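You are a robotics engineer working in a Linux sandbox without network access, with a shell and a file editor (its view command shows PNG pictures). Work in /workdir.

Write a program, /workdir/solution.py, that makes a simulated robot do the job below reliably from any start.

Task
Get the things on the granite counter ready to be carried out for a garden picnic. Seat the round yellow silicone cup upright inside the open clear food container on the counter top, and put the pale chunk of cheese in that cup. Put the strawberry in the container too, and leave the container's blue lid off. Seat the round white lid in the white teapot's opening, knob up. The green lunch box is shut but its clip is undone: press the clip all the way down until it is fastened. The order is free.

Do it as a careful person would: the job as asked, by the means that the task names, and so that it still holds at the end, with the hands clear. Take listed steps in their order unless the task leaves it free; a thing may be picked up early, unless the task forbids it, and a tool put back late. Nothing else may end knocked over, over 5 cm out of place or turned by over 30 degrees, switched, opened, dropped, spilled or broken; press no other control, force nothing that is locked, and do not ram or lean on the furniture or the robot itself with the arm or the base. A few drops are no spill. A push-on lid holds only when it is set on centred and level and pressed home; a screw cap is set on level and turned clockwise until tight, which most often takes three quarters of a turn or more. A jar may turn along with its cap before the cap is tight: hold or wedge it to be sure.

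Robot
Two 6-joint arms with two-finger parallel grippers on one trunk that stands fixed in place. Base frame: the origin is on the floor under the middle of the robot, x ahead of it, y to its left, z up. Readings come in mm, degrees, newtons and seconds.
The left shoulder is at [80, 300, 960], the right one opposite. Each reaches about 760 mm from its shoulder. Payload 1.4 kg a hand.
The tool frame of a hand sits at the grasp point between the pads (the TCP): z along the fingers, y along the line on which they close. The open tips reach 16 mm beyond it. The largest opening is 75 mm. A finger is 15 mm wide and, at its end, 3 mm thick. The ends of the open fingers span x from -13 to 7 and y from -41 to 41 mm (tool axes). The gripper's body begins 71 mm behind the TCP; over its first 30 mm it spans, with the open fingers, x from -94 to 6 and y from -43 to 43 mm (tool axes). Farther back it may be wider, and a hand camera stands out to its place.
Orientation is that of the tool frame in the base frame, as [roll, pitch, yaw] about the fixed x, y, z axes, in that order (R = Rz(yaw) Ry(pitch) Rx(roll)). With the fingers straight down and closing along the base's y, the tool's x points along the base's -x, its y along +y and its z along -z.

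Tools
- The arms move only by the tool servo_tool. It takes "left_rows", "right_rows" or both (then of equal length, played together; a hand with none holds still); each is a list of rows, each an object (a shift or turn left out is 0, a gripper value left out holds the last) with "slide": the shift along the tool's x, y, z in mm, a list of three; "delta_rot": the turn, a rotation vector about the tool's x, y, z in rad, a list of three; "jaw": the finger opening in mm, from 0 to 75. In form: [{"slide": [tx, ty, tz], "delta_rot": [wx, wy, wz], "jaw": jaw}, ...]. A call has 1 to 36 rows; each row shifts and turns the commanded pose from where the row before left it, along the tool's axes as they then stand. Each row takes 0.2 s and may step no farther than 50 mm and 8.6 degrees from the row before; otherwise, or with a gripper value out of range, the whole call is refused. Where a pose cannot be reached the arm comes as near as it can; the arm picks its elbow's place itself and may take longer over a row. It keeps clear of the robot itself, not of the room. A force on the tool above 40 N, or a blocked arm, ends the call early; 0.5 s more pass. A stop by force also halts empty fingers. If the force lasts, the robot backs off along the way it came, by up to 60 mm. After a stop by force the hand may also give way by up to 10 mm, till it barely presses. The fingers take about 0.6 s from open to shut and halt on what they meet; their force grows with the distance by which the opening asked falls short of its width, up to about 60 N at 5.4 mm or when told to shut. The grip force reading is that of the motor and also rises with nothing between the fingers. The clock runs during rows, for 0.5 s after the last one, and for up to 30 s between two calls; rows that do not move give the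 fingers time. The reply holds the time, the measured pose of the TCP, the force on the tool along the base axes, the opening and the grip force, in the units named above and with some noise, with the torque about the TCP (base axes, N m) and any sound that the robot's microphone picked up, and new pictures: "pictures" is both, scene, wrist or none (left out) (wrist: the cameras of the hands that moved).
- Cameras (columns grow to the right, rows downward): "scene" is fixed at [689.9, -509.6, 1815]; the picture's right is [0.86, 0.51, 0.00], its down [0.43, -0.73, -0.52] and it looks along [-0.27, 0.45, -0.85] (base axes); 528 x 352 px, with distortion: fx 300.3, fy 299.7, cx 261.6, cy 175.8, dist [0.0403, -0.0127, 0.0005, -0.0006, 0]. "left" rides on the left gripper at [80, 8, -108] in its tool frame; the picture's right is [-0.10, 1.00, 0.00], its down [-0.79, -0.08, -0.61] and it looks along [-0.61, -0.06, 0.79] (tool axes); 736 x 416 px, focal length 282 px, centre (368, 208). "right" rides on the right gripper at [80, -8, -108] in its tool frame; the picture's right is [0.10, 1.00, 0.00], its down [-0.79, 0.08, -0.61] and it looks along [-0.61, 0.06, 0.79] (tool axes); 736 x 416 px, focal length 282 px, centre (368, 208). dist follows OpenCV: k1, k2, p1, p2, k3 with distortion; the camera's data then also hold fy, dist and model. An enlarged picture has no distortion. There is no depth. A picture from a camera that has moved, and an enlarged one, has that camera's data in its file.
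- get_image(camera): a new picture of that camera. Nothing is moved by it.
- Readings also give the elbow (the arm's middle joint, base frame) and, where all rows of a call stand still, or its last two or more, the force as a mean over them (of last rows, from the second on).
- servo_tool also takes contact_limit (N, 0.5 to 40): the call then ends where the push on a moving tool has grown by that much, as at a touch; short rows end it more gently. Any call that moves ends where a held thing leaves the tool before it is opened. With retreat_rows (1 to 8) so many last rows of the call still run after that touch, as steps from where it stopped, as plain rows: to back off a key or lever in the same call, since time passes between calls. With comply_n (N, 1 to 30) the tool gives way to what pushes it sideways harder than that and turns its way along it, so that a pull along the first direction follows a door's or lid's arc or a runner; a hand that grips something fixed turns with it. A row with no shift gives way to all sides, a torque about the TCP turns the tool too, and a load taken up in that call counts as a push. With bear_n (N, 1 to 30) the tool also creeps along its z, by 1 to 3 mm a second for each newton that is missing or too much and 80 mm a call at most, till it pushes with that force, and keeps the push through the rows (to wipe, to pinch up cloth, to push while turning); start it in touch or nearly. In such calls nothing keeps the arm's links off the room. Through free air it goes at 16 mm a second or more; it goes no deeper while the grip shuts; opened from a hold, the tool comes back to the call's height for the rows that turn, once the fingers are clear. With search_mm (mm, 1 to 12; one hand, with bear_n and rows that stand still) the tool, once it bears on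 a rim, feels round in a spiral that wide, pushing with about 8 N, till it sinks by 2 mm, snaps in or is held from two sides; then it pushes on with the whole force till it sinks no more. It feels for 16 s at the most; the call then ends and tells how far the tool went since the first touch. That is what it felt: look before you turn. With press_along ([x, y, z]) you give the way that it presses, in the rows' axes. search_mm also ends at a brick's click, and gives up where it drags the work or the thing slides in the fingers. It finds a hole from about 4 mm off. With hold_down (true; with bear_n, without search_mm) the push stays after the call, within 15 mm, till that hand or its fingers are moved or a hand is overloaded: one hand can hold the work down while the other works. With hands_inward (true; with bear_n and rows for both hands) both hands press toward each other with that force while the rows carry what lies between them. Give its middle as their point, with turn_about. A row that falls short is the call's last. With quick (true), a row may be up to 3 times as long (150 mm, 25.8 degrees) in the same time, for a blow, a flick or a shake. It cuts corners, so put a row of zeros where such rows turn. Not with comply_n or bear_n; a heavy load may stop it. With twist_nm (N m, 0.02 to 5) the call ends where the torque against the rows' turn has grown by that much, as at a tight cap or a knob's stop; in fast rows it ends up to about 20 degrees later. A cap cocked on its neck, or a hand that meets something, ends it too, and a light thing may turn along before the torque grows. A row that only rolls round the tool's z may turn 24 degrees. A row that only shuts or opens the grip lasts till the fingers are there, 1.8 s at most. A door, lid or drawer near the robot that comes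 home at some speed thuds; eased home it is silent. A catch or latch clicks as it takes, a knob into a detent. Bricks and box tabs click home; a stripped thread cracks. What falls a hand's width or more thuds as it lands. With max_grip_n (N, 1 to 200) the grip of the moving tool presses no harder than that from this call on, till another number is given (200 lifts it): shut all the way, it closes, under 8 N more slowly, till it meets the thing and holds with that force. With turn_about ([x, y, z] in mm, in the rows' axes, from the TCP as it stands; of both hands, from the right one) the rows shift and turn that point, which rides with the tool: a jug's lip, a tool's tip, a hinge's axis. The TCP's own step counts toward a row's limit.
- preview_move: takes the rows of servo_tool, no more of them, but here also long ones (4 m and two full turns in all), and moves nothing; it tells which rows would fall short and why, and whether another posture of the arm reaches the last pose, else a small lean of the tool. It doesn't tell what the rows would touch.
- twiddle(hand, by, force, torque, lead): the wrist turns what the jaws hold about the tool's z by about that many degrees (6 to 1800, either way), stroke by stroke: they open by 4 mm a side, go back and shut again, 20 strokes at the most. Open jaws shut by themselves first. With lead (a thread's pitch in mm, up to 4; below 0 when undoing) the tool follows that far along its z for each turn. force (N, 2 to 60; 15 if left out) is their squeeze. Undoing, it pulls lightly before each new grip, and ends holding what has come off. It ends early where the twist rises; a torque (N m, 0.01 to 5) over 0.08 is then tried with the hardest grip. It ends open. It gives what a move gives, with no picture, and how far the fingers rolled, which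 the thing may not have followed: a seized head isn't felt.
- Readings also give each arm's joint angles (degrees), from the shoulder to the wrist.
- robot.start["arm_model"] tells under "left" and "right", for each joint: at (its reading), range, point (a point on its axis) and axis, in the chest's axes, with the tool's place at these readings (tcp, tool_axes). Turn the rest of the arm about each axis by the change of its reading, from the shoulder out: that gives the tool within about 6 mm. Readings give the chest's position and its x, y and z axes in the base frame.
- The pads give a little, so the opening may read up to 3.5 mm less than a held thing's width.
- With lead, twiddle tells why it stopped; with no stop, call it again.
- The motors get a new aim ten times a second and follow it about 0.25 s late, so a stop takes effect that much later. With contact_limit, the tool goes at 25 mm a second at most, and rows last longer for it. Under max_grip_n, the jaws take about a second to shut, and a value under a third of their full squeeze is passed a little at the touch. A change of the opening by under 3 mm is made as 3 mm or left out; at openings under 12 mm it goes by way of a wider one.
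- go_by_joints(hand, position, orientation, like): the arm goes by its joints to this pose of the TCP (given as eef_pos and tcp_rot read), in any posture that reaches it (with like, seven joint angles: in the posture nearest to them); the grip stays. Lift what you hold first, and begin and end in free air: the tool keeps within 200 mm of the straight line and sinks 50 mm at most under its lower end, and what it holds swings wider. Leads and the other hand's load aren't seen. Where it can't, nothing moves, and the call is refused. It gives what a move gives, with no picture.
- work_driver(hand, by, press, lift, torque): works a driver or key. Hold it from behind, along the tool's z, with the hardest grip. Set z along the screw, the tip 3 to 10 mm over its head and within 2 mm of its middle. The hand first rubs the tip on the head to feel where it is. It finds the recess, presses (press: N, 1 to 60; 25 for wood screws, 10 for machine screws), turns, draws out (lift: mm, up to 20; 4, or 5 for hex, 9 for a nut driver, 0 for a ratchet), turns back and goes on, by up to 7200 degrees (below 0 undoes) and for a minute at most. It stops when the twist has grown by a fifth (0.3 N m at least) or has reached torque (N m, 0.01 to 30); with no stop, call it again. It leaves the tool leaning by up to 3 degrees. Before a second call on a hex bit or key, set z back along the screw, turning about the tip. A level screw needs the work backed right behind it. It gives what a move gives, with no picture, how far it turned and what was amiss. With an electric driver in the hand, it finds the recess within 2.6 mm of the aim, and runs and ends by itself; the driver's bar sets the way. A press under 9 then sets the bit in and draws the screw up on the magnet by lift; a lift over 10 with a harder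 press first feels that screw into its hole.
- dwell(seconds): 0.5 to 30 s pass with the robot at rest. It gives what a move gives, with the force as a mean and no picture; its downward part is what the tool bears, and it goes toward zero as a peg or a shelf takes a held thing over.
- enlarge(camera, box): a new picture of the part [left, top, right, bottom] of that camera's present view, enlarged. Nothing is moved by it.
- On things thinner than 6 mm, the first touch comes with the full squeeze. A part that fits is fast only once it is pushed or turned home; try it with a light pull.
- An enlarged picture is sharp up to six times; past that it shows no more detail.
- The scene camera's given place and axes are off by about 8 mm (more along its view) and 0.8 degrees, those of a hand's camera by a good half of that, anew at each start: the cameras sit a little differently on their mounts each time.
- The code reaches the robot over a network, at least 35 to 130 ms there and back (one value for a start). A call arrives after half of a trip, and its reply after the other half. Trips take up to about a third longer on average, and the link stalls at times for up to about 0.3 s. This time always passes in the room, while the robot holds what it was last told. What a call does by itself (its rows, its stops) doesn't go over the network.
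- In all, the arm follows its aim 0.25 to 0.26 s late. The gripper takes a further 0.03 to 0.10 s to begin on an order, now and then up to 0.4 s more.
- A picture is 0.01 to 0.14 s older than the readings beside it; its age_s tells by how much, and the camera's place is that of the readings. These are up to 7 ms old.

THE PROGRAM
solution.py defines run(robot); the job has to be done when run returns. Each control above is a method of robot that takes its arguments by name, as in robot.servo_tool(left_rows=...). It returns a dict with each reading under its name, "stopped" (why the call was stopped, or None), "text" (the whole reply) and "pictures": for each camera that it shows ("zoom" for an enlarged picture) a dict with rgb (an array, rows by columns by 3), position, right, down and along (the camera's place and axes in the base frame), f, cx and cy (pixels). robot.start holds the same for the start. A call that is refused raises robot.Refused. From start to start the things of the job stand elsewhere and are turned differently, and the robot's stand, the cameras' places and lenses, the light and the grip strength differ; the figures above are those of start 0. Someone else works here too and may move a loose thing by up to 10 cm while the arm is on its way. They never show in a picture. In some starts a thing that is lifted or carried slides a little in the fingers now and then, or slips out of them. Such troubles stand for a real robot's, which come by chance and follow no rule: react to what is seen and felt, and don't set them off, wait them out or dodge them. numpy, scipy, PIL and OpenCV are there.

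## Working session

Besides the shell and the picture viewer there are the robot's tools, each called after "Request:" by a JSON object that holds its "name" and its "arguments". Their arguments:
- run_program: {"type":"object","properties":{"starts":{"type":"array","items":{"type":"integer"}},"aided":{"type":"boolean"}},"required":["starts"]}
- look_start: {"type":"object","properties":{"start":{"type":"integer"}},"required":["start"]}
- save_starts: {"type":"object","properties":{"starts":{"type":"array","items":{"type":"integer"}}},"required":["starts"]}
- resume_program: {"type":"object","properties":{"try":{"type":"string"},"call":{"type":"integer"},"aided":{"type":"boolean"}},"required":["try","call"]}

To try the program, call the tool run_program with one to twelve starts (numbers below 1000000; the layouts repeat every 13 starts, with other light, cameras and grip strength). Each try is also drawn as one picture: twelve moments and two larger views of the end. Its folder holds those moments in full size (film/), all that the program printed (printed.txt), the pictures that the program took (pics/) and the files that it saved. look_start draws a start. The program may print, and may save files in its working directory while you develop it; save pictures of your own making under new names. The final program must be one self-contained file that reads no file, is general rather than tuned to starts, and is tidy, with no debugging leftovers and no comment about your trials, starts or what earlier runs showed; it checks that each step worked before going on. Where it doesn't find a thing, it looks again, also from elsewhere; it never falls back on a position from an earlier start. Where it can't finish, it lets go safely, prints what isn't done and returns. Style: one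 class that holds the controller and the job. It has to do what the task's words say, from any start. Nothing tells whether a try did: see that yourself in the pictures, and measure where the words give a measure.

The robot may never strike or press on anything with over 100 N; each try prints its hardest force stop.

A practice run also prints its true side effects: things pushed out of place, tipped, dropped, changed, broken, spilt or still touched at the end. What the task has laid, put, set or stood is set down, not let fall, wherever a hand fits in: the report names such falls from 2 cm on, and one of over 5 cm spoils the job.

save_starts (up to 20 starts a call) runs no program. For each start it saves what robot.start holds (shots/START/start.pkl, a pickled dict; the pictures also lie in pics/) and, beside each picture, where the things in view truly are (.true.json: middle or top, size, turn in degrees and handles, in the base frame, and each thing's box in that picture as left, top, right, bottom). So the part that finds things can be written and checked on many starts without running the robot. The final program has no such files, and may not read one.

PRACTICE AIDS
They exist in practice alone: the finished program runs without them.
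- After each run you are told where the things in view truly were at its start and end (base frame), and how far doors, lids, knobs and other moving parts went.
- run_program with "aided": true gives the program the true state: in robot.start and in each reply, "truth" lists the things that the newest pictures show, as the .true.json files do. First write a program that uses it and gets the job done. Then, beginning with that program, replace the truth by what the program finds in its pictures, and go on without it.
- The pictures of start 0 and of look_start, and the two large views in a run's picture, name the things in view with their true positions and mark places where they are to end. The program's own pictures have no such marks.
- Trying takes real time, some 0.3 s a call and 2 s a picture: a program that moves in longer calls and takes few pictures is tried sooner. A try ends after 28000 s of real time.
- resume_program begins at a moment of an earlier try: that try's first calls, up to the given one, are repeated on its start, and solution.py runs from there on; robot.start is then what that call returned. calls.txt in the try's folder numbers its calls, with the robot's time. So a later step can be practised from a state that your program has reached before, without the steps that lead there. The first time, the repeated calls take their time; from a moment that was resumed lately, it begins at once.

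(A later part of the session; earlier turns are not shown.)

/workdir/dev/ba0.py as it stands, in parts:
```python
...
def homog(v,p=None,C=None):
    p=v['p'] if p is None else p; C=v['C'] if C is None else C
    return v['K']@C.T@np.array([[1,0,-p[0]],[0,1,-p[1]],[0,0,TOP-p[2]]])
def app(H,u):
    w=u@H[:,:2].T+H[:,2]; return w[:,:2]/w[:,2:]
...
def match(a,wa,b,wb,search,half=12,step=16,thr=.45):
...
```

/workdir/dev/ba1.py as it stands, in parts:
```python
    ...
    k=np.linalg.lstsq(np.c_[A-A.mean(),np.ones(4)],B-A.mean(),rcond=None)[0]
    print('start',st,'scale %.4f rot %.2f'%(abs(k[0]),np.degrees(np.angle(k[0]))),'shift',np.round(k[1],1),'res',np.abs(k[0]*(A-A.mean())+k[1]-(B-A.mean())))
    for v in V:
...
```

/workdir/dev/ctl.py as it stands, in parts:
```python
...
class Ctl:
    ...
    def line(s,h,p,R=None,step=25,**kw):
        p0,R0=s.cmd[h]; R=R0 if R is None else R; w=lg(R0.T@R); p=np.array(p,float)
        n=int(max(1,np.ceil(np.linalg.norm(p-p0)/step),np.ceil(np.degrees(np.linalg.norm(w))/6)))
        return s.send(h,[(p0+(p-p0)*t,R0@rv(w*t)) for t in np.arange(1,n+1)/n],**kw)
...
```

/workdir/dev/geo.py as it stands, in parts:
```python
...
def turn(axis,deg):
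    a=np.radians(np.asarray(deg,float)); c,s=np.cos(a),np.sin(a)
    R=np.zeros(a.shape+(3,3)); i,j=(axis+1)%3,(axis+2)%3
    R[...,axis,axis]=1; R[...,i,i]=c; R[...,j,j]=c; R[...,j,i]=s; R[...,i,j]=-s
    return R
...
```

```bash
cd /workdir/dev; cat > col.py <<'E'
from ba0 import *
import json
STS=[0,1,2,3,4,5,6,7,8,9,10,11,12,13,16,25]
def truth(st): return {a['name']:a for a in json.load(open(f'../shots/{st%13}/pics/000_scene.true.json'))['things']}
def proj(v,X):
    d=(np.asarray(X,float)-v['p'])@v['C']; return d[...,:2]/d[...,2:]*v['K'][0,0]+v['K'][:2,2]
def load(st):
    V=pickle.load(open(f'ba{st}.pkl','rb'))
    for v in V: v['o']=v['o'].astype(np.float32); v['w']=v['w'].astype(np.float32)
    W=np.array([v['w']**2 for v in V]); O=(np.array([v['o'] for v in V])*W).sum(0)/(W.sum(0)+1e-9)
    for v in V:
        A,B,s=match(v['o'],v['w'],O.astype(np.float32),(W.sum(0)>0).astype(np.float32),3,thr=.8)
        B=B[(B[:,0]>truth(st)['dishwasher start button']['centre'][0] if 'dishwasher start button' in truth(st) else B[:,0]>380)]
        u=app(homog(v),B).round().astype(int); l=np.log(cv2.GaussianBlur(v['rgb'].astype(np.float32),(0,0),4)+8)
        v['wb']=np.median(l[u[:,1],u[:,0]],0); v['gu']=u
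    return V
def feats(v,s=.8):
    l=np.log(cv2.GaussianBlur(v['rgb'].astype(np.float32),(0,0),s)+8)-v['wb']
    lum=l.mean(2); hp=lum-cv2.GaussianBlur(lum,(0,0),2.5)
    return np.dstack([lum,l[...,0]-l[...,1],l[...,1]-l[...,2],np.sqrt(cv2.GaussianBlur(hp*hp,(0,0),2.5))]).astype(np.float32)
if __name__=='__main__':
    D={}; rng=np.random.default_rng(0); wb=[]
    for st in STS:
        V=load(st); T=truth(st)
        for v in V:
            F=feats(v); wb.append([v['wb'].mean(),v['wb'][0]-v['wb'][1],v['wb'][1]-v['wb'][2]])
            for n,dz,r in(('muffin cup',0,14),('parmesan chunk',0,5),('strawberry',-3,4),('teapot lid',-3,22),('teapot',0,35),('food container',0,22),('lunch box',25,40)):
                X=np.array(T[n]['centre'])+[0,0,dz]+rng.uniform(-1,1,(12,3))*[r,r,r/3]
                if ((X-v['p'])@v['C'][:,2]).min()<30: continue
                u=proj(v,X).round().astype(int); u=u[(u[:,0]>0)&(u[:,0]<736)&(u[:,1]>0)&(u[:,1]<416)]; u=u[v['free'][u[:,1],u[:,0]]>0]
                D.setdefault(n,[]).append(F[u[:,1],u[:,0]])
            u=v['gu'][rng.integers(0,len(v['gu']),40)]; D.setdefault('granite',[]).append(F[u[:,1],u[:,0]])
    np.set_printoptions(precision=2); print('wb',np.percentile(wb,[1,50,99],axis=0).T)
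    im=np.full((700,1500,3),255,np.uint8)
    for n,c in(('granite',(120,120,120)),('muffin cup',(0,160,255)),('strawberry',(0,0,255)),('lunch box',(0,160,0)),('teapot',(255,0,255)),('teapot lid',(255,0,0)),('food container',(200,200,0)),('parmesan chunk',(0,0,0))):
        d=np.vstack(D[n]); print(n,*np.percentile(d,[10,50,90],axis=0).T)
        for f in d[rng.permutation(len(d))[:3000 if n=='granite' else 900]]:
            cv2.circle(im,(int(250+500*f[1]),int(480-500*f[2])),1,c,-1); cv2.circle(im,(int(800+4000*f[3]),int(300-400*f[0])),1,c,-1)
    cv2.line(im,(250,0),(250,700),(0,0,0)); cv2.line(im,(0,480),(700,480),(0,0,0))
    cv2.imwrite('t.png',im)
E
python3 col.py
```

```text
wb [[4.84 5.07 5.34]
 [0.05 0.11 0.19]
 [0.13 0.19 0.28]]
granite [-0.3   0.01  0.19] [-0.07  0.    0.06] [-0.08 -0.    0.07] [0.03 0.06 0.11]
muffin cup [-1.27 -0.93 -0.5 ] [0.1  0.18 0.22] [0.91 1.19 1.45] [0.03 0.08 0.16]
strawberry [-0.82 -0.64 -0.45] [-0.46  0.94  1.12] [-0.14 -0.01  0.56] [0.04 0.06 0.1 ]
lunch box [-0.47 -0.27 -0.06] [-0.32 -0.19 -0.12] [0.39 0.56 0.76] [0.   0.01 0.05]
teapot [0.12 0.31 0.45] [-0.13 -0.09 -0.05] [-0.18 -0.13 -0.07] [0.   0.01 0.04]
teapot lid [0.11 0.24 0.37] [-0.12 -0.09 -0.05] [-0.17 -0.12 -0.07] [0.   0.01 0.05]
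food container [-0.06  0.08  0.27] [-0.12 -0.07 -0.03] [-0.15 -0.09 -0.04] [0.02 0.03 0.05]
parmesan chunk [-0.05  0.1   0.19] [-0.04 -0.    0.03] [0.16 0.21 0.26] [0.02 0.03 0.05]
```

View /workdir/dev/t.png

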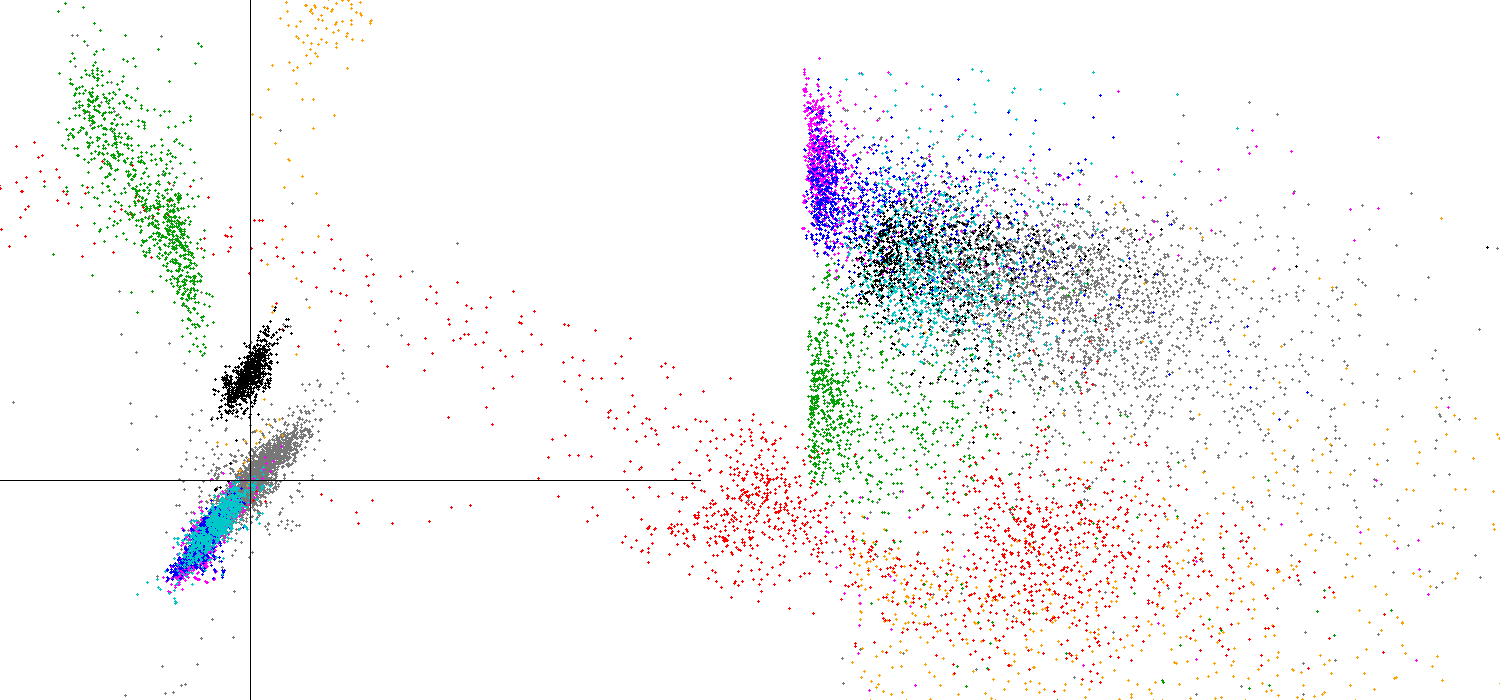

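```bash
cd /workdir/dev; python3 - <<'E'
from col import *
rows=[]
for st,k in((1,7),(25,2),(7,1),(16,4),(5,9)):
    V=load(st); v=V[k]; F=feats(v); T=truth(st)
    u=proj(v,T['food container']['centre']).astype(int); x0,y0=np.clip(u[0]-150,0,436),np.clip(u[1]-80,0,256)
    c=lambda a:cv2.resize(a[y0:y0+160,x0:x0+300],None,fx=1.7,fy=1.7,interpolation=cv2.INTER_CUBIC)
    g=lambda a:np.dstack([np.clip(a,0,255).astype(np.uint8)]*3)
    rows.append(np.hstack([c(v['rgb'][...,::-1]),c(g(128-500*(F[...,1]+F[...,2]))),c(g(128+200*(F[...,0]-2*(F[...,1]+F[...,2]))))]))
cv2.imwrite('t.png',np.vstack(rows))
E
```

```text
(no output)
```

View /workdir/dev/t.png

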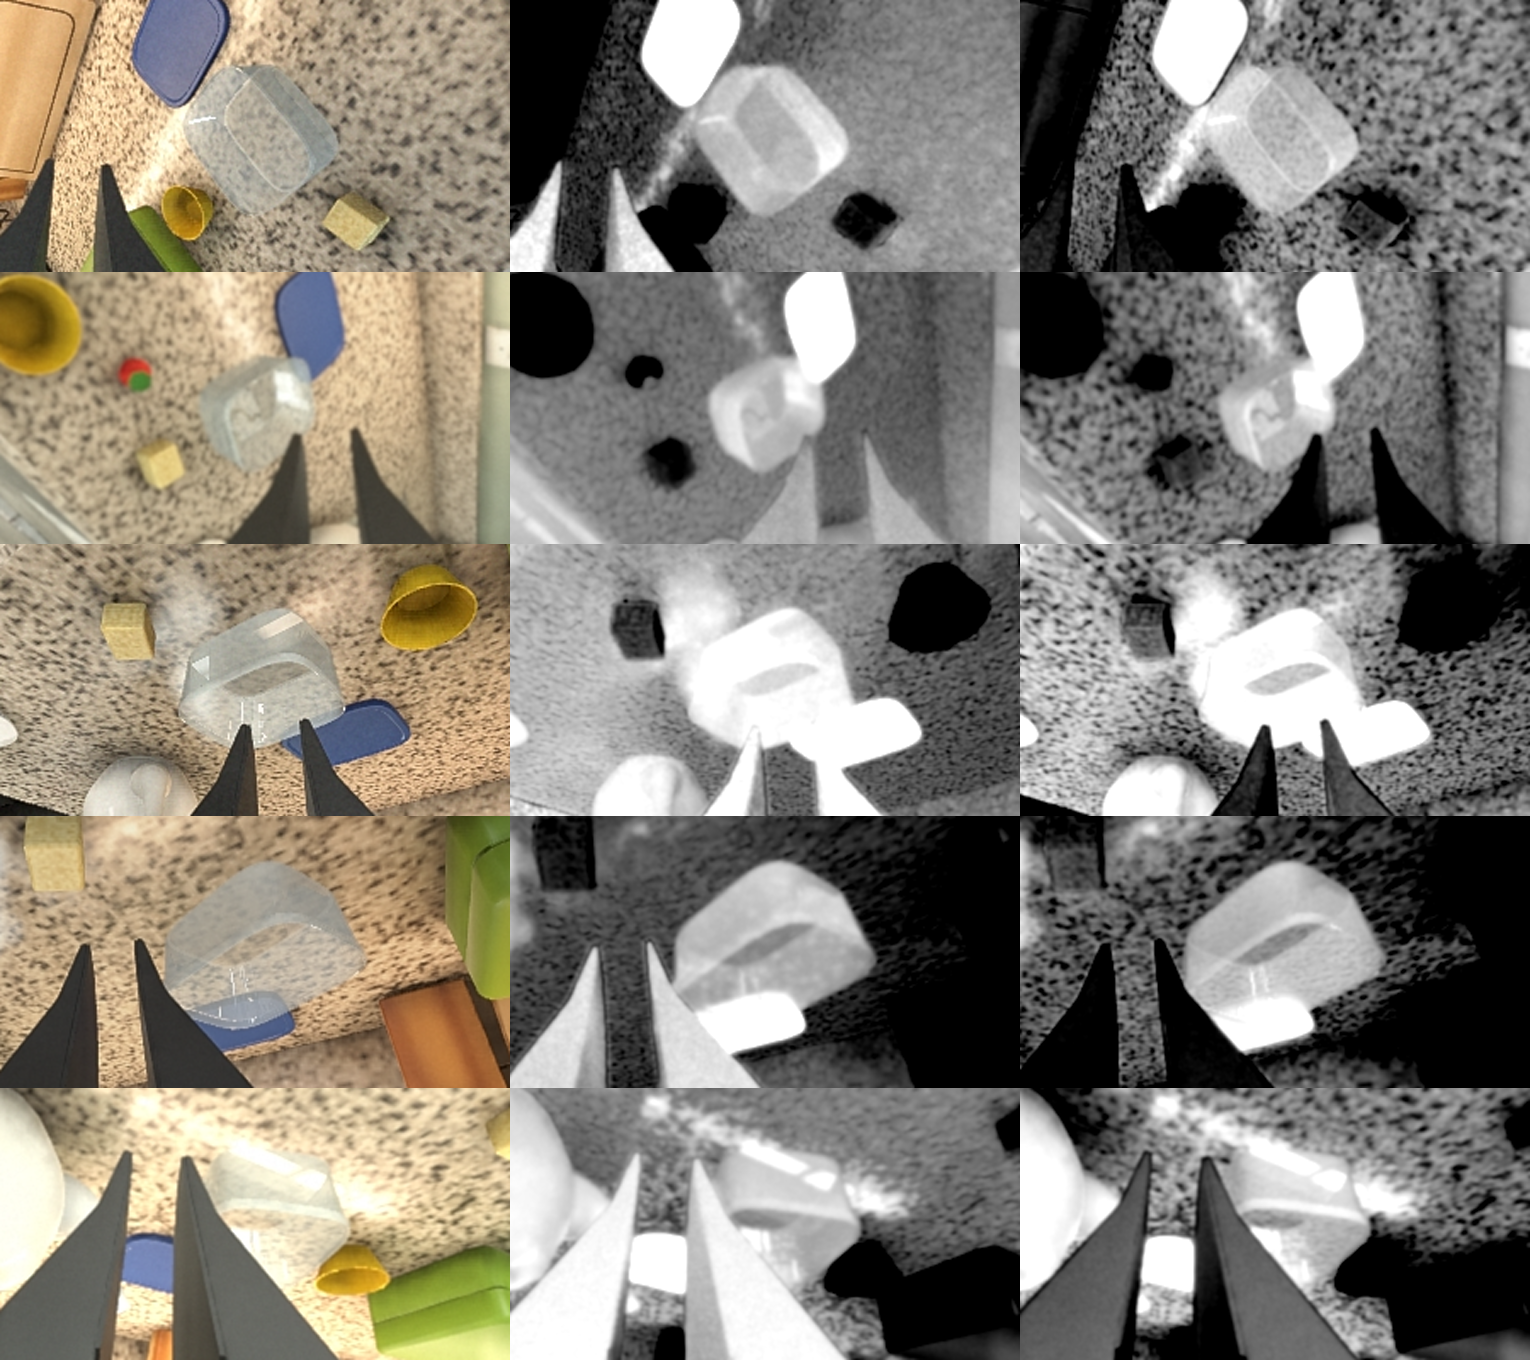

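```bash
cd /workdir
cd dev; cat > fit0.py <<'E'
from col import *
from scipy import optimize as op
def rings(prof,n=48):
    a=np.arange(n)*2*np.pi/n
    return np.vstack([np.c_[r*np.cos(a),r*np.sin(a),z+0*a] for r,z in prof])
def slab(levels,n=7):
    a=np.linspace(0,np.pi/2,n)
    return np.vstack([np.c_[sx*(l/2-r+r*np.cos(a)),sy*(w/2-r+r*np.sin(a)),z+0*a] for l,w,r,z in levels for sx in(1,-1) for sy in(1,-1)])
def cues(v):
    c=cv2.GaussianBlur(v['rgb'].astype(np.float32),(0,0),.7)+8
    l=np.log(c)-v['wb']; a,b=l[...,0]-l[...,1],l[...,1]-l[...,2]; n=(c/np.exp(v['wb'])).astype(np.float32)
    yel=b-1.15*a
    col=((np.abs(yel)>.13)|(a+b<-.45)).astype(np.uint8)
    v['cue']=dict(cool=(-(a+b)/.15).astype(np.float32),cheese=(yel/.2).astype(np.float32),cup=(n[...,1]+n[...,0]-2*n[...,2])/.9,berry=(n[...,0]-n[...,1])/.6,box=(2.15*n[...,1]-n[...,2]-1.15*n[...,0])/.55,dark=(-l.mean(2)/.6).astype(np.float32))
    v['plain']=v['free']&(255*(1-cv2.dilate(cv2.morphologyEx(col,cv2.MORPH_OPEN,np.ones((2,2),np.uint8)),np.ones((3,3),np.uint8))))
def samp(G,u): return cv2.remap(G,u[...,0].astype(np.float32),u[...,1].astype(np.float32),cv2.INTER_LINEAR)
def contour(v,X,sp=3):
    if ((X-v['p'])@v['C'][:,2]).min()<25: return None
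    u=proj(v,X); i=cv2.convexHull(u.astype(np.float32),returnPoints=False)[:,0]; j=np.roll(i,-1)
    e=u[j]-u[i]; L=np.linalg.norm(e,axis=1)+1e-9; cum=np.r_[0,np.cumsum(L)]
    s=np.linspace(0,cum[-1],int(np.clip(cum[-1]/sp,16,120)),endpoint=False); k=np.searchsorted(cum,s,'right')-1; t=((s-cum[k])/L[k])[:,None]
    return i[k],j[k],t,np.c_[e[k,1],-e[k,0]]/L[k,None]
def edges(v,cue,U,N,rad):
    t=np.arange(-rad-2,rad+2.01,.5); u=U[:,None]+N[:,None]*t[:,None]
    g=samp(v['cue'][cue],u); ok=samp(v['plain' if cue=='cool' else 'free'],u)>250
    k=np.r_[.3,.6,1,.8,0,-.8,-1,-.6,-.3]/2.7
    W=np.lib.stride_tricks.sliding_window_view; e=(W(g,9,1)@k)*W(ok,9,1).all(2); t=t[4:-4]
    i=np.clip((e*(1-.3*(t/rad)**2)).argmax(1),1,len(t)-2); r=np.arange(len(U)); a,b,c=e[r,i-1],e[r,i],e[r,i+1]
    off=t[i]+.25*np.clip((c-a)/np.maximum(2*b-a-c,1e-6),-1,1)
    return off,b*(b>=np.maximum(a,c)),ok[:,len(ok[0])//2-4:len(ok[0])//2+5].all(1)
def observe(V,X,cue,mm):
    O=[]
    for v in V:
        c=contour(v,X)
        if c is None: continue
        i,j,t,N=c; U=proj(v,X[i]*(1-t)+X[j]*t); z=(X.mean(0)-v['p'])@v['C'][:,2]
        off,e,ok=edges(v,cue,U,N,max(2,np.ceil(mm*v['K'][0,0]/z))); g=e>.2
        if g.sum()>3: O.append((v,i[g],j[g],t[g],N[g],(U+N*off[:,None])[g],np.minimum(e[g],.6)/.6))
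    return O
def resid(O,X): return np.concatenate([((proj(v,X[i]*(1-t)+X[j]*t)-U)*N).sum(1)*w for v,i,j,t,N,U,w in O])
def place(X,x): return X@turn(2,x[2]).T+[x[0],x[1],TOP]
def fit(V,X,cue,x,mms=(12,6,3)):
    x=np.array(x,float)
    for mm in mms:
        O=observe(V,place(X,x),cue,mm)
        o=op.least_squares(lambda y:np.r_[resid(O,place(X,y)),(y-x)/30],x,loss='cauchy',f_scale=max(.7,mm/4)); x=o.x
    return x,np.median(np.abs(o.fun))
SH={'muffin cup':('cup',lambda s:rings([(s[0],0),(s[1],s[2])]),[24,34,31]),
 'teapot lid':('cool',lambda s:rings([(s[0],0),(s[1],s[2]),(s[1]-1,s[2]+2),(30,s[3]),(12,s[4])]),[36,43,11,19,24]),
 'parmesan chunk':('cheese',lambda s:slab([(s[0]-2,s[1]-2,1,0),(s[0],s[1],2,2),(s[0],s[1],2,s[2]-2),(s[0]-2,s[1]-2,1,s[2])],3),[38,32,26]),
 'strawberry':('berry',lambda s:rings([(s[0]*np.sin(a),s[1]-s[2]*np.cos(a)) for a in np.linspace(.2,2.94,10)],24),[14,14,14]),
 'food container':('cool',lambda s:slab([(s[0],s[1],s[2],0),(s[3],s[4],s[5],s[6]),(s[3],s[4],s[5],s[7])]),[112,88,18,128,102,22,50,57]),
 'teapot':('cool',lambda s:rings(list(zip(s[:8],(0,10,25,40,55,70,85,100)))+[(s[8],s[9])]),[42,52,63,69,70,68,61,50,42,112]),
 'lunch box':('box',lambda s:slab([(s[0]-s[4],s[1]-s[4],s[2],0),(s[0],s[1],s[2],s[5]),(s[0],s[1],s[2],s[3]-s[6]),(s[0]-s[7],s[1]-s[7],s[2],s[3])]),[208,130,18,75,14,20,20,14])}
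if __name__=='__main__':
    from scipy import optimize as op
    np.set_printoptions(precision=1)
    S={n:np.array(s[2],float) for n,s in SH.items()}; est={n:[] for n in SH}; off={n:[] for n in SH}; out={}
    for st in STS:
        V=load(st); T=truth(st)
        for v in V: cues(v)
        names=['muffin cup','teapot lid','parmesan chunk','strawberry']
        A=np.array([fit(V,SH[n][1](S[n]),SH[n][0],[*T[n]['centre'][:2],T[n]['yaw']],(25,12,6,3))[0][:2] for n in names])@[1,1j]; B=np.array([T[n]['centre'][:2] for n in names])@[1,1j]
        k=np.linalg.lstsq(np.c_[A-A.mean(),np.ones(4)],B-A.mean(),rcond=None)[0]
        print(st,'scale %.4f rot %.2f'%(abs(k[0]),np.degrees(np.angle(k[0]))),'shift',np.round(k[1],1),'res',np.abs(k[0]*(A-A.mean())+k[1]-(B-A.mean())))
        for v in V:
            z=(v['p'][:2]@[1,1j]-A.mean())*k[0]+k[1]+A.mean(); v['p']=np.array([z.real,z.imag,TOP+(v['p'][2]-TOP)*abs(k[0])]); v['C']=turn(2,np.degrees(np.angle(k[0])))@v['C']
        out[st]=[dict(h=v['h'],q=v['q'],p=v['p'],C=v['C'],mount=v['mount'],read=v['read']) for v in V]
        for n,(cue,f,s0) in SH.items():
            x0=np.array([*T[n]['centre'][:2],T[n]['yaw']]); x,_=fit(V,f(S[n]),cue,x0); y=np.r_[x,S[n]]
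            for mm in(6,3,3):
                O=observe(V,place(f(y[3:]),y[:3]),cue,mm)
                y=op.least_squares(lambda y:np.r_[resid(O,place(f(y[3:]),y[:3])),(y[3:]-S[n])/10,(y[:3]-x)/30],y,loss='cauchy',f_scale=.8).x
            est[n].append(y[3:]); d=y[:3]-x0; d[:2]=turn(2,-x0[2])[:2,:2]@d[:2]; off[n].append(d)
    for n in SH: print(n,np.median(est[n],0),'sd',np.std(est[n],0),'off',np.median(off[n],0),np.std(off[n],0))
    pickle.dump(out,open('truepose.pkl','wb'))
E
time python3 fit0.py
```

```text
0 scale 0.9953 rot -0.32 shift (-8.6-0.8j) res [0.6 0.4 0.6 0.7]
1 scale 1.0044 rot 0.81 shift (-0.3-0.2j) res [0.8 0.2 0.5 0.8]
2 scale 1.0026 rot -0.16 shift (-2.5+1.8j) res [0.3 0.2 0.4 0.6]
3 scale 0.9939 rot 0.36 shift (5.5+2.6j) res [0.2 0.1 0.3 0.5]
4 scale 0.9990 rot 0.43 shift (-0.6-0.9j) res [0.5 0.4 0.3 1.1]
5 scale 1.0020 rot 0.21 shift (1.6+2.6j) res [0.9 0.5 0.3 0.6]
6 scale 0.9973 rot 0.56 shift (-3.5+0.5j) res [0.9 0.6 0.4 0.8]
7 scale 1.0027 rot -0.09 shift (-3.9-1.5j) res [0.4 0.2 0.4 0.7]
8 scale 1.0005 rot -0.39 shift (1.7+3.2j) res [0.3 0.2 0.7 0.7]
9 scale 0.9993 rot -0.40 shift (-2.2+0.6j) res [0.4 0.4 0.3 0.6]
10 scale 0.9989 rot 0.11 shift (-3.9-0j) res [0.6 0.1 0.5 0.6]
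11 scale 1.0066 rot 0.42 shift (-10.9+0.7j) res [0.5 0.5 0.5 0.7]
12 scale 0.9971 rot 0.56 shift (-3+0.2j) res [0.5 0.2 0.2 0.6]
13 scale 0.9970 rot -0.21 shift (-6.8+0.4j) res [0.5 0.3 0.6 0.6]
16 scale 0.9945 rot 0.19 shift (5.6+1.2j) res [0.2 0.2 0.4 0.6]
25 scale 0.9972 rot 0.55 shift (-2.1+0.3j) res [0.6 0.3 0.3 0.6]
muffin cup [21.4 33.8 29.6] sd [0.2 0.1 0.2] off [ 0.2  0.2 14.4] [ 0.3  0.4 21.6]
teapot lid [37.1 43.8  8.5 17.7 24. ] sd [0.6 0.1 0.1 0.9 0. ] off [-0.1  0.1  0.1] [0.6 0.8 1. ]
parmesan chunk [38.  32.1 26.1] sd [0.9 0.8 0.3] off [-0.1 -0.3  0.1] [0.4 0.3 0.7]
strawberry [14.  11.4 11.9] sd [0.2 0.6 0.5] off [0.6 0.4 9.1] [ 0.4  0.3 15.8]
food container [112.4  89.3  24.6 128.1 101.8  29.3  56.6  57.5] sd [0.9 0.6 1.  0.6 1.1 1.5 1.8 0.5] off [0.1 0.4 0.1] [0.3 0.4 0.5]
teapot [ 45.4  52.7  60.7  67.8  71.   70.1  66.8  50.   43.3 116.8] sd [0.2 0.3 0.8 0.2 0.2 0.2 0.4 0.  2.3 0.9] off [ 3.7  0.3 -1. ] [1.3 0.8 4.3]
lunch box [209.3 137.6  14.8  73.1   9.    7.5   5.4   3.6] sd [0.6 0.6 0.8 0.3 1.3 1.4 2.8 0.6] off [0.3 3.6 0.1] [0.4 0.9 0.1]
real	0m42.704s
user	0m42.542s
sys	0m0.755s
```

```bash
cd /workdir; ls -la . dev runs; wc -l dev/*.py
```

```text
.:
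total 36
drwxr-xr-x  7 agent agent 4096 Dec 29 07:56 .
drwxr-xr-x 22 root  root  4096 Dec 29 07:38 ..
drwxr-xr-x  3 agent agent 4096 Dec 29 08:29 dev
drwxr-xr-x  2 agent agent 4096 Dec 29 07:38 pics
drwxr-xr-x 21 agent agent 4096 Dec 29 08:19 runs
drwxr-xr-x 22 agent agent 4096 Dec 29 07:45 shots
-rw-r--r--  1 agent agent  728 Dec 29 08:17 solution.py
drwxr-xr-x  3 agent agent 4096 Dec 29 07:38 start0

dev:
total 588952
drwxr-xr-x 3 agent agent     4096 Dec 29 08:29 .
drwxr-xr-x 7 agent agent     4096 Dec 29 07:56 ..
drwxr-xr-x 2 agent agent     4096 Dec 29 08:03 __pycache__
-rw-r--r-- 1 agent agent      716 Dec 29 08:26 a.txt
-rw-r--r-- 1 agent agent      922 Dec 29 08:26 b.txt
-rw-r--r-- 1 agent agent 52505314 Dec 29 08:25 ba0.pkl
-rw-r--r-- 1 agent agent     5317 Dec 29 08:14 ba0.py
-rw-r--r-- 1 agent agent 29152587 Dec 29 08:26 ba1.pkl
-rw-r--r-- 1 agent agent     1449 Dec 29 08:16 ba1.py
-rw-r--r-- 1 agent agent 29152587 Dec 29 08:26 ba10.pkl
-rw-r--r-- 1 agent agent 29152587 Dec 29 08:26 ba11.pkl
-rw-r--r-- 1 agent agent 52505059 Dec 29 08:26 ba12.pkl
-rw-r--r-- 1 agent agent 29152587 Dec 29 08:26 ba13.pkl
-rw-r--r-- 1 agent agent 29152587 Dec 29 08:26 ba16.pkl
-rw-r--r-- 1 agent agent 29152587 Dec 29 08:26 ba2.pkl
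-rw-r--r-- 1 agent agent      790 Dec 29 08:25 ba2.py
-rw-r--r-- 1 agent agent 29152587 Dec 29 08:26 ba25.pkl
-rw-r--r-- 1 agent agent 52505227 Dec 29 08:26 ba3.pkl
-rw-r--r-- 1 agent agent 29152587 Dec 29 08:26 ba4.pkl
-rw-r--r-- 1 agent agent 29152587 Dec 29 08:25 ba5.pkl
-rw-r--r-- 1 agent agent 29152587 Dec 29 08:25 ba6.pkl
-rw-r--r-- 1 agent agent 29152587 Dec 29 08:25 ba7.pkl
-rw-r--r-- 1 agent agent 29152587 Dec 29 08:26 ba8.pkl
-rw-r--r-- 1 agent agent 52506062 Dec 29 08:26 ba9.pkl
-rw-r--r-- 1 agent agent     2861 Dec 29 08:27 col.py
-rw-r--r-- 1 agent agent     2518 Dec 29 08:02 ctl.py
-rw-r--r-- 1 agent agent 29393717 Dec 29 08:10 fing.pkl
-rw-r--r-- 1 agent agent     1478 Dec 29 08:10 fing.py
-rw-r--r-- 1 agent agent     2922 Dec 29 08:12 fing2.py
-rw-r--r-- 1 agent agent    61616 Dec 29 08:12 fing3.pkl
-rw-r--r-- 1 agent agent     4248 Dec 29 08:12 fing4.py
-rw-r--r-- 1 agent agent     5535 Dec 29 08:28 fit0.py
-rw-r--r-- 1 agent agent     2023 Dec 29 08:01 geo.py
-rw-r--r-- 1 agent agent     1588 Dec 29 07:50 kin.py
-rw-r--r-- 1 agent agent     2304 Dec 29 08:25 mount.py
-rw-r--r-- 1 agent agent     6773 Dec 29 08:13 mounts.pkl
-rw-r--r-- 1 agent agent      367 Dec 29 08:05 plan_views.py
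-rw-r--r-- 1 agent agent      811 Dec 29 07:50 reach.py
-rw-r--r-- 1 agent agent     1035 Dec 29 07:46 sheet.py
-rw-r--r-- 1 agent agent  3249148 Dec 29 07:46 sheet0.png
-rw-r--r-- 1 agent agent  3181509 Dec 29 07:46 sheet1.png
-rw-r--r-- 1 agent agent  3183493 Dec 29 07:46 sheet2.png
-rw-r--r-- 1 agent agent  1082852 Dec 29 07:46 sheet3.png
-rw-r--r-- 1 agent agent  2828254 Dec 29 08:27 t.png
-rw-r--r-- 1 agent agent      678 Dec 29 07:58 tile.py
-rw-r--r-- 1 agent agent    88501 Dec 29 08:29 truepose.pkl

runs:
total 84
drwxr-xr-x 21 agent agent 4096 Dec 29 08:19 .
drwxr-xr-x  7 agent agent 4096 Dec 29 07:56 ..
drwxr-xr-x  3 agent agent 4096 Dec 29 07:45 002_start1
drwxr-xr-x  4 agent agent 4096 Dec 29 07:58 003_start0
drwxr-xr-x  4 agent agent 4096 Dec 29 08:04 004_start9
drwxr-xr-x  4 agent agent 4096 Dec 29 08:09 005_start0
drwxr-xr-x  4 agent agent 4096 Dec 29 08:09 005_start12
drwxr-xr-x  4 agent agent 4096 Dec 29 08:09 005_start3
drwxr-xr-x  4 agent agent 4096 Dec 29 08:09 005_start9
drwxr-xr-x  4 agent agent 4096 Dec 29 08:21 006_start1
drwxr-xr-x  4 agent agent 4096 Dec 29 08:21 006_start10
drwxr-xr-x  4 agent agent 4096 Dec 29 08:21 006_start11
drwxr-xr-x  4 agent agent 4096 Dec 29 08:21 006_start13
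drwxr-xr-x  4 agent agent 4096 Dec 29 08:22 006_start16
drwxr-xr-x  4 agent agent 4096 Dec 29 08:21 006_start2
drwxr-xr-x  4 agent agent 4096 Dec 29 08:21 006_start25
drwxr-xr-x  4 agent agent 4096 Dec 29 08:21 006_start4
drwxr-xr-x  4 agent agent 4096 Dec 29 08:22 006_start5
drwxr-xr-x  4 agent agent 4096 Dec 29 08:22 006_start6
drwxr-xr-x  4 agent agent 4096 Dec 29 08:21 006_start7
drwxr-xr-x  4 agent agent 4096 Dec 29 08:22 006_start8
   87 dev/ba0.py
   23 dev/ba1.py
   16 dev/ba2.py
   40 dev/col.py
   48 dev/ctl.py
   32 dev/fing.py
   49 dev/fing2.py
   78 dev/fing4.py
   76 dev/fit0.py
   46 dev/geo.py
   35 dev/kin.py
   37 dev/mount.py
    5 dev/plan_views.py
   17 dev/reach.py
   20 dev/sheet.py
   10 dev/tile.py
  619 total
```

```bash
cd /workdir; cat dev/geo.py dev/ctl.py solution.py
```

```text
import numpy as np, cv2
def rv(v):
    return cv2.Rodrigues(np.asarray(v,float))[0]
def lg(R):
    from scipy.spatial.transform import Rotation
    return Rotation.from_matrix(R).as_rotvec()
def turn(axis,deg):
    a=np.radians(np.asarray(deg,float)); c,s=np.cos(a),np.sin(a)
    R=np.zeros(a.shape+(3,3)); i,j=(axis+1)%3,(axis+2)%3
    R[...,axis,axis]=1; R[...,i,i]=c; R[...,j,j]=c; R[...,j,i]=s; R[...,i,j]=-s
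    return R
def rpy(a): return turn(2,a[2])@turn(1,a[1])@turn(0,a[0])
def ori(az,tilt,roll=0,lean=0): return turn(2,az)@turn(1,180-np.asarray(tilt,float))@turn(0,lean)@turn(2,roll)
BASE={'left':np.array([60.,300,960]),'right':np.array([60.,-300,960])}
SIDE={'left':1,'right':-1}
L0,L1,L2,L3=20.,264.,252.3,73.8
BEND=13.8
TCP=np.array([44.1,0,166.7])
# q: az, shoulder, elbow, wrist pitch, lean, roll (degrees)
def fk(h,q,full=False):
    q=np.asarray(q,float)
    A=turn(2,q[...,0]); s=BASE[h]+A[...,0]*L0
    e=s+(A@turn(1,q[...,1]))[...,2]*L1
    w=e+(A@turn(1,q[...,1]+q[...,2]-BEND))[...,2]*L2
    B=A@turn(1,q[...,1]+q[...,2]+q[...,3])
    c=w+B[...,2]*L3
    R=B@turn(0,q[...,4])@turn(2,q[...,5])
    p=c+R@TCP
    return (p,R,s,e,w,c) if full else (p,R)
def ik(h,p,R):
    c=np.asarray(p,float)-R@TCP-BASE[h]
    az=np.degrees(np.arctan2(c[...,1],c[...,0]))
    M=np.swapaxes(turn(2,az),-1,-2)@R
    lean=-np.degrees(np.arcsin(np.clip(M[...,1,2],-1,1)))
    pitch=np.degrees(np.arctan2(M[...,0,2],M[...,2,2])); pitch=np.where(pitch<-60,pitch+360,pitch)
    roll=np.degrees(np.arctan2(M[...,1,0],M[...,1,1]))
    r=np.hypot(c[...,0],c[...,1])-L0-L3*np.sin(np.radians(pitch)); z=c[...,2]-L3*np.cos(np.radians(pitch))
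    d=np.hypot(r,z)
    bend=np.arccos(np.clip((d*d-L1*L1-L2*L2)/(2*L1*L2),-1,1))
    sh=np.degrees(np.arctan2(r,z)-np.arctan2(L2*np.sin(bend),L1+L2*np.cos(bend)))
    el=np.degrees(bend)+BEND
    q=np.stack([az,sh,el,pitch-sh-el,lean,roll],-1)
    return q,L1+L2-d
def readq(h,r):
    j=r[h+'_joint angles']; s=SIDE[h]
    return np.array([-s*j[0],j[1],j[3],j[4],-s*(j[5]-90),-s*j[6]])
import numpy as np, pickle, cv2
from geo import *
np.set_printoptions(suppress=True,precision=1,linewidth=160)
class Ctl:
    def __init__(s,robot):
        s.robot=robot; s.last=robot.start; s.log=[robot.start]
        s.cmd={h:s.read(h) for h in BASE}
        s.T={a['name']:a for a in robot.start.get('truth',[])}
    def read(s,h): return np.array(s.last[h+'_eef_pos']),rpy(s.last[h+'_tcp_rot'])
    def keep(s,r):
        if 'left_eef_pos' in r: s.last=r
        s.log.append(r); return r
    def send(s,h,poses,jaw=None,**kw):
        p0,R0=s.cmd[h]; rows=[]
        for p,R in poses:
            row={'slide':(R0.T@(p-p0)).tolist(),'delta_rot':lg(R0.T@R).tolist()}
            if jaw is not None: row['jaw']=jaw
            rows.append(row); p0,R0=p,R
        for i in range(0,len(rows),36):
            k=dict(kw)
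            if i+36<len(rows): k.pop('pictures',None)
            r=s.keep(s.robot.servo_tool(**{h+'_rows':rows[i:i+36]},**k))
            if r['stopped'] or 'out of reach' in r['text']:
                print('!!',r['stopped'],[l for l in r['text'].split('\n') if 'reach' in l]); s.cmd[h]=s.read(h); return r
        s.cmd[h]=(p0,R0); return r
    def line(s,h,p,R=None,step=25,**kw):
        p0,R0=s.cmd[h]; R=R0 if R is None else R; w=lg(R0.T@R); p=np.array(p,float)
        n=int(max(1,np.ceil(np.linalg.norm(p-p0)/step),np.ceil(np.degrees(np.linalg.norm(w))/6)))
        return s.send(h,[(p0+(p-p0)*t,R0@rv(w*t)) for t in np.arange(1,n+1)/n],**kw)
    def swing(s,h,p,R,**kw):
        q0,_=ik(h,*s.cmd[h]); q1,m=ik(h,np.array(p,float),R)
        if m<0 or abs(q1[3])>87 or abs(q1[5])>112: print('unreachable',p,q1,m); return None
        n=1
        while True:
            P,Rs=fk(h,q0+np.linspace(0,1,n+1)[:,None]*(q1-q0))
            if np.linalg.norm(np.diff(P,axis=0),axis=1).max()<35 and max(np.linalg.norm(lg(Rs[i].T@Rs[i+1])) for i in range(n))<0.125: break
            n+=1
        return s.send(h,list(zip(P[1:],Rs[1:])),**kw)
    def err(s,h):
        p,R=s.read(h); return p-s.cmd[h][0],np.degrees(lg(R@s.cmd[h][1].T))
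    def zoom(s,cam,P,X,rad):
        d=np.array(X)-P['position']; z=d@P['along']
        u,v=P['f']*(d@P['right'])/z+P['cx'],P['f']*(d@P['down'])/z+P['cy']; r=P['f']*rad/z
        H,W=P['rgb'].shape[:2]
        box=[int(max(0,u-r*W/H)),int(max(0,v-r)),int(min(W,u+r*W/H)),int(min(H,v+r))]
        try: return s.keep(s.robot.enlarge(camera=cam,box=box))
        except Exception as e: print('zoom',box,e)
    def save(s): pickle.dump(s.log,open('log.pkl','wb'))
import sys
sys.path.insert(0,'/workdir/dev')
from ctl import *
V=[(-5,12,62,86,0,0),(-30,15,52,86,0,0),(-15,25,25,75,0,90),(-10,25,25,75,0,-90),(-25,32,42,80,0,0)]
def run(robot):
    c=Ctl(robot)
    for h,y in(('left',300),('right',-300)):
        c.line(h,[300,y,1010],ori(0,5))
        s=SIDE[h]; c.swing(h,*fk(h,np.array([20,5,70,86,0,0])*[s,1,1,1,s,s]))
    for h in BASE:
        s=SIDE[h]
        for i,q in enumerate(V):
            P=fk(h,np.array(q)*[s,1,1,1,s,s])
            if i==0:
                c.swing(h,*P,jaw=75,pictures='wrist'); c.send(h,[c.cmd[h]]*4,jaw=14,pictures='wrist')
            else: c.swing(h,*P,pictures='wrist')
        c.swing(h,*fk(h,np.array([20,5,70,86,0,0])*[s,1,1,1,s,s]))
    c.save()
```

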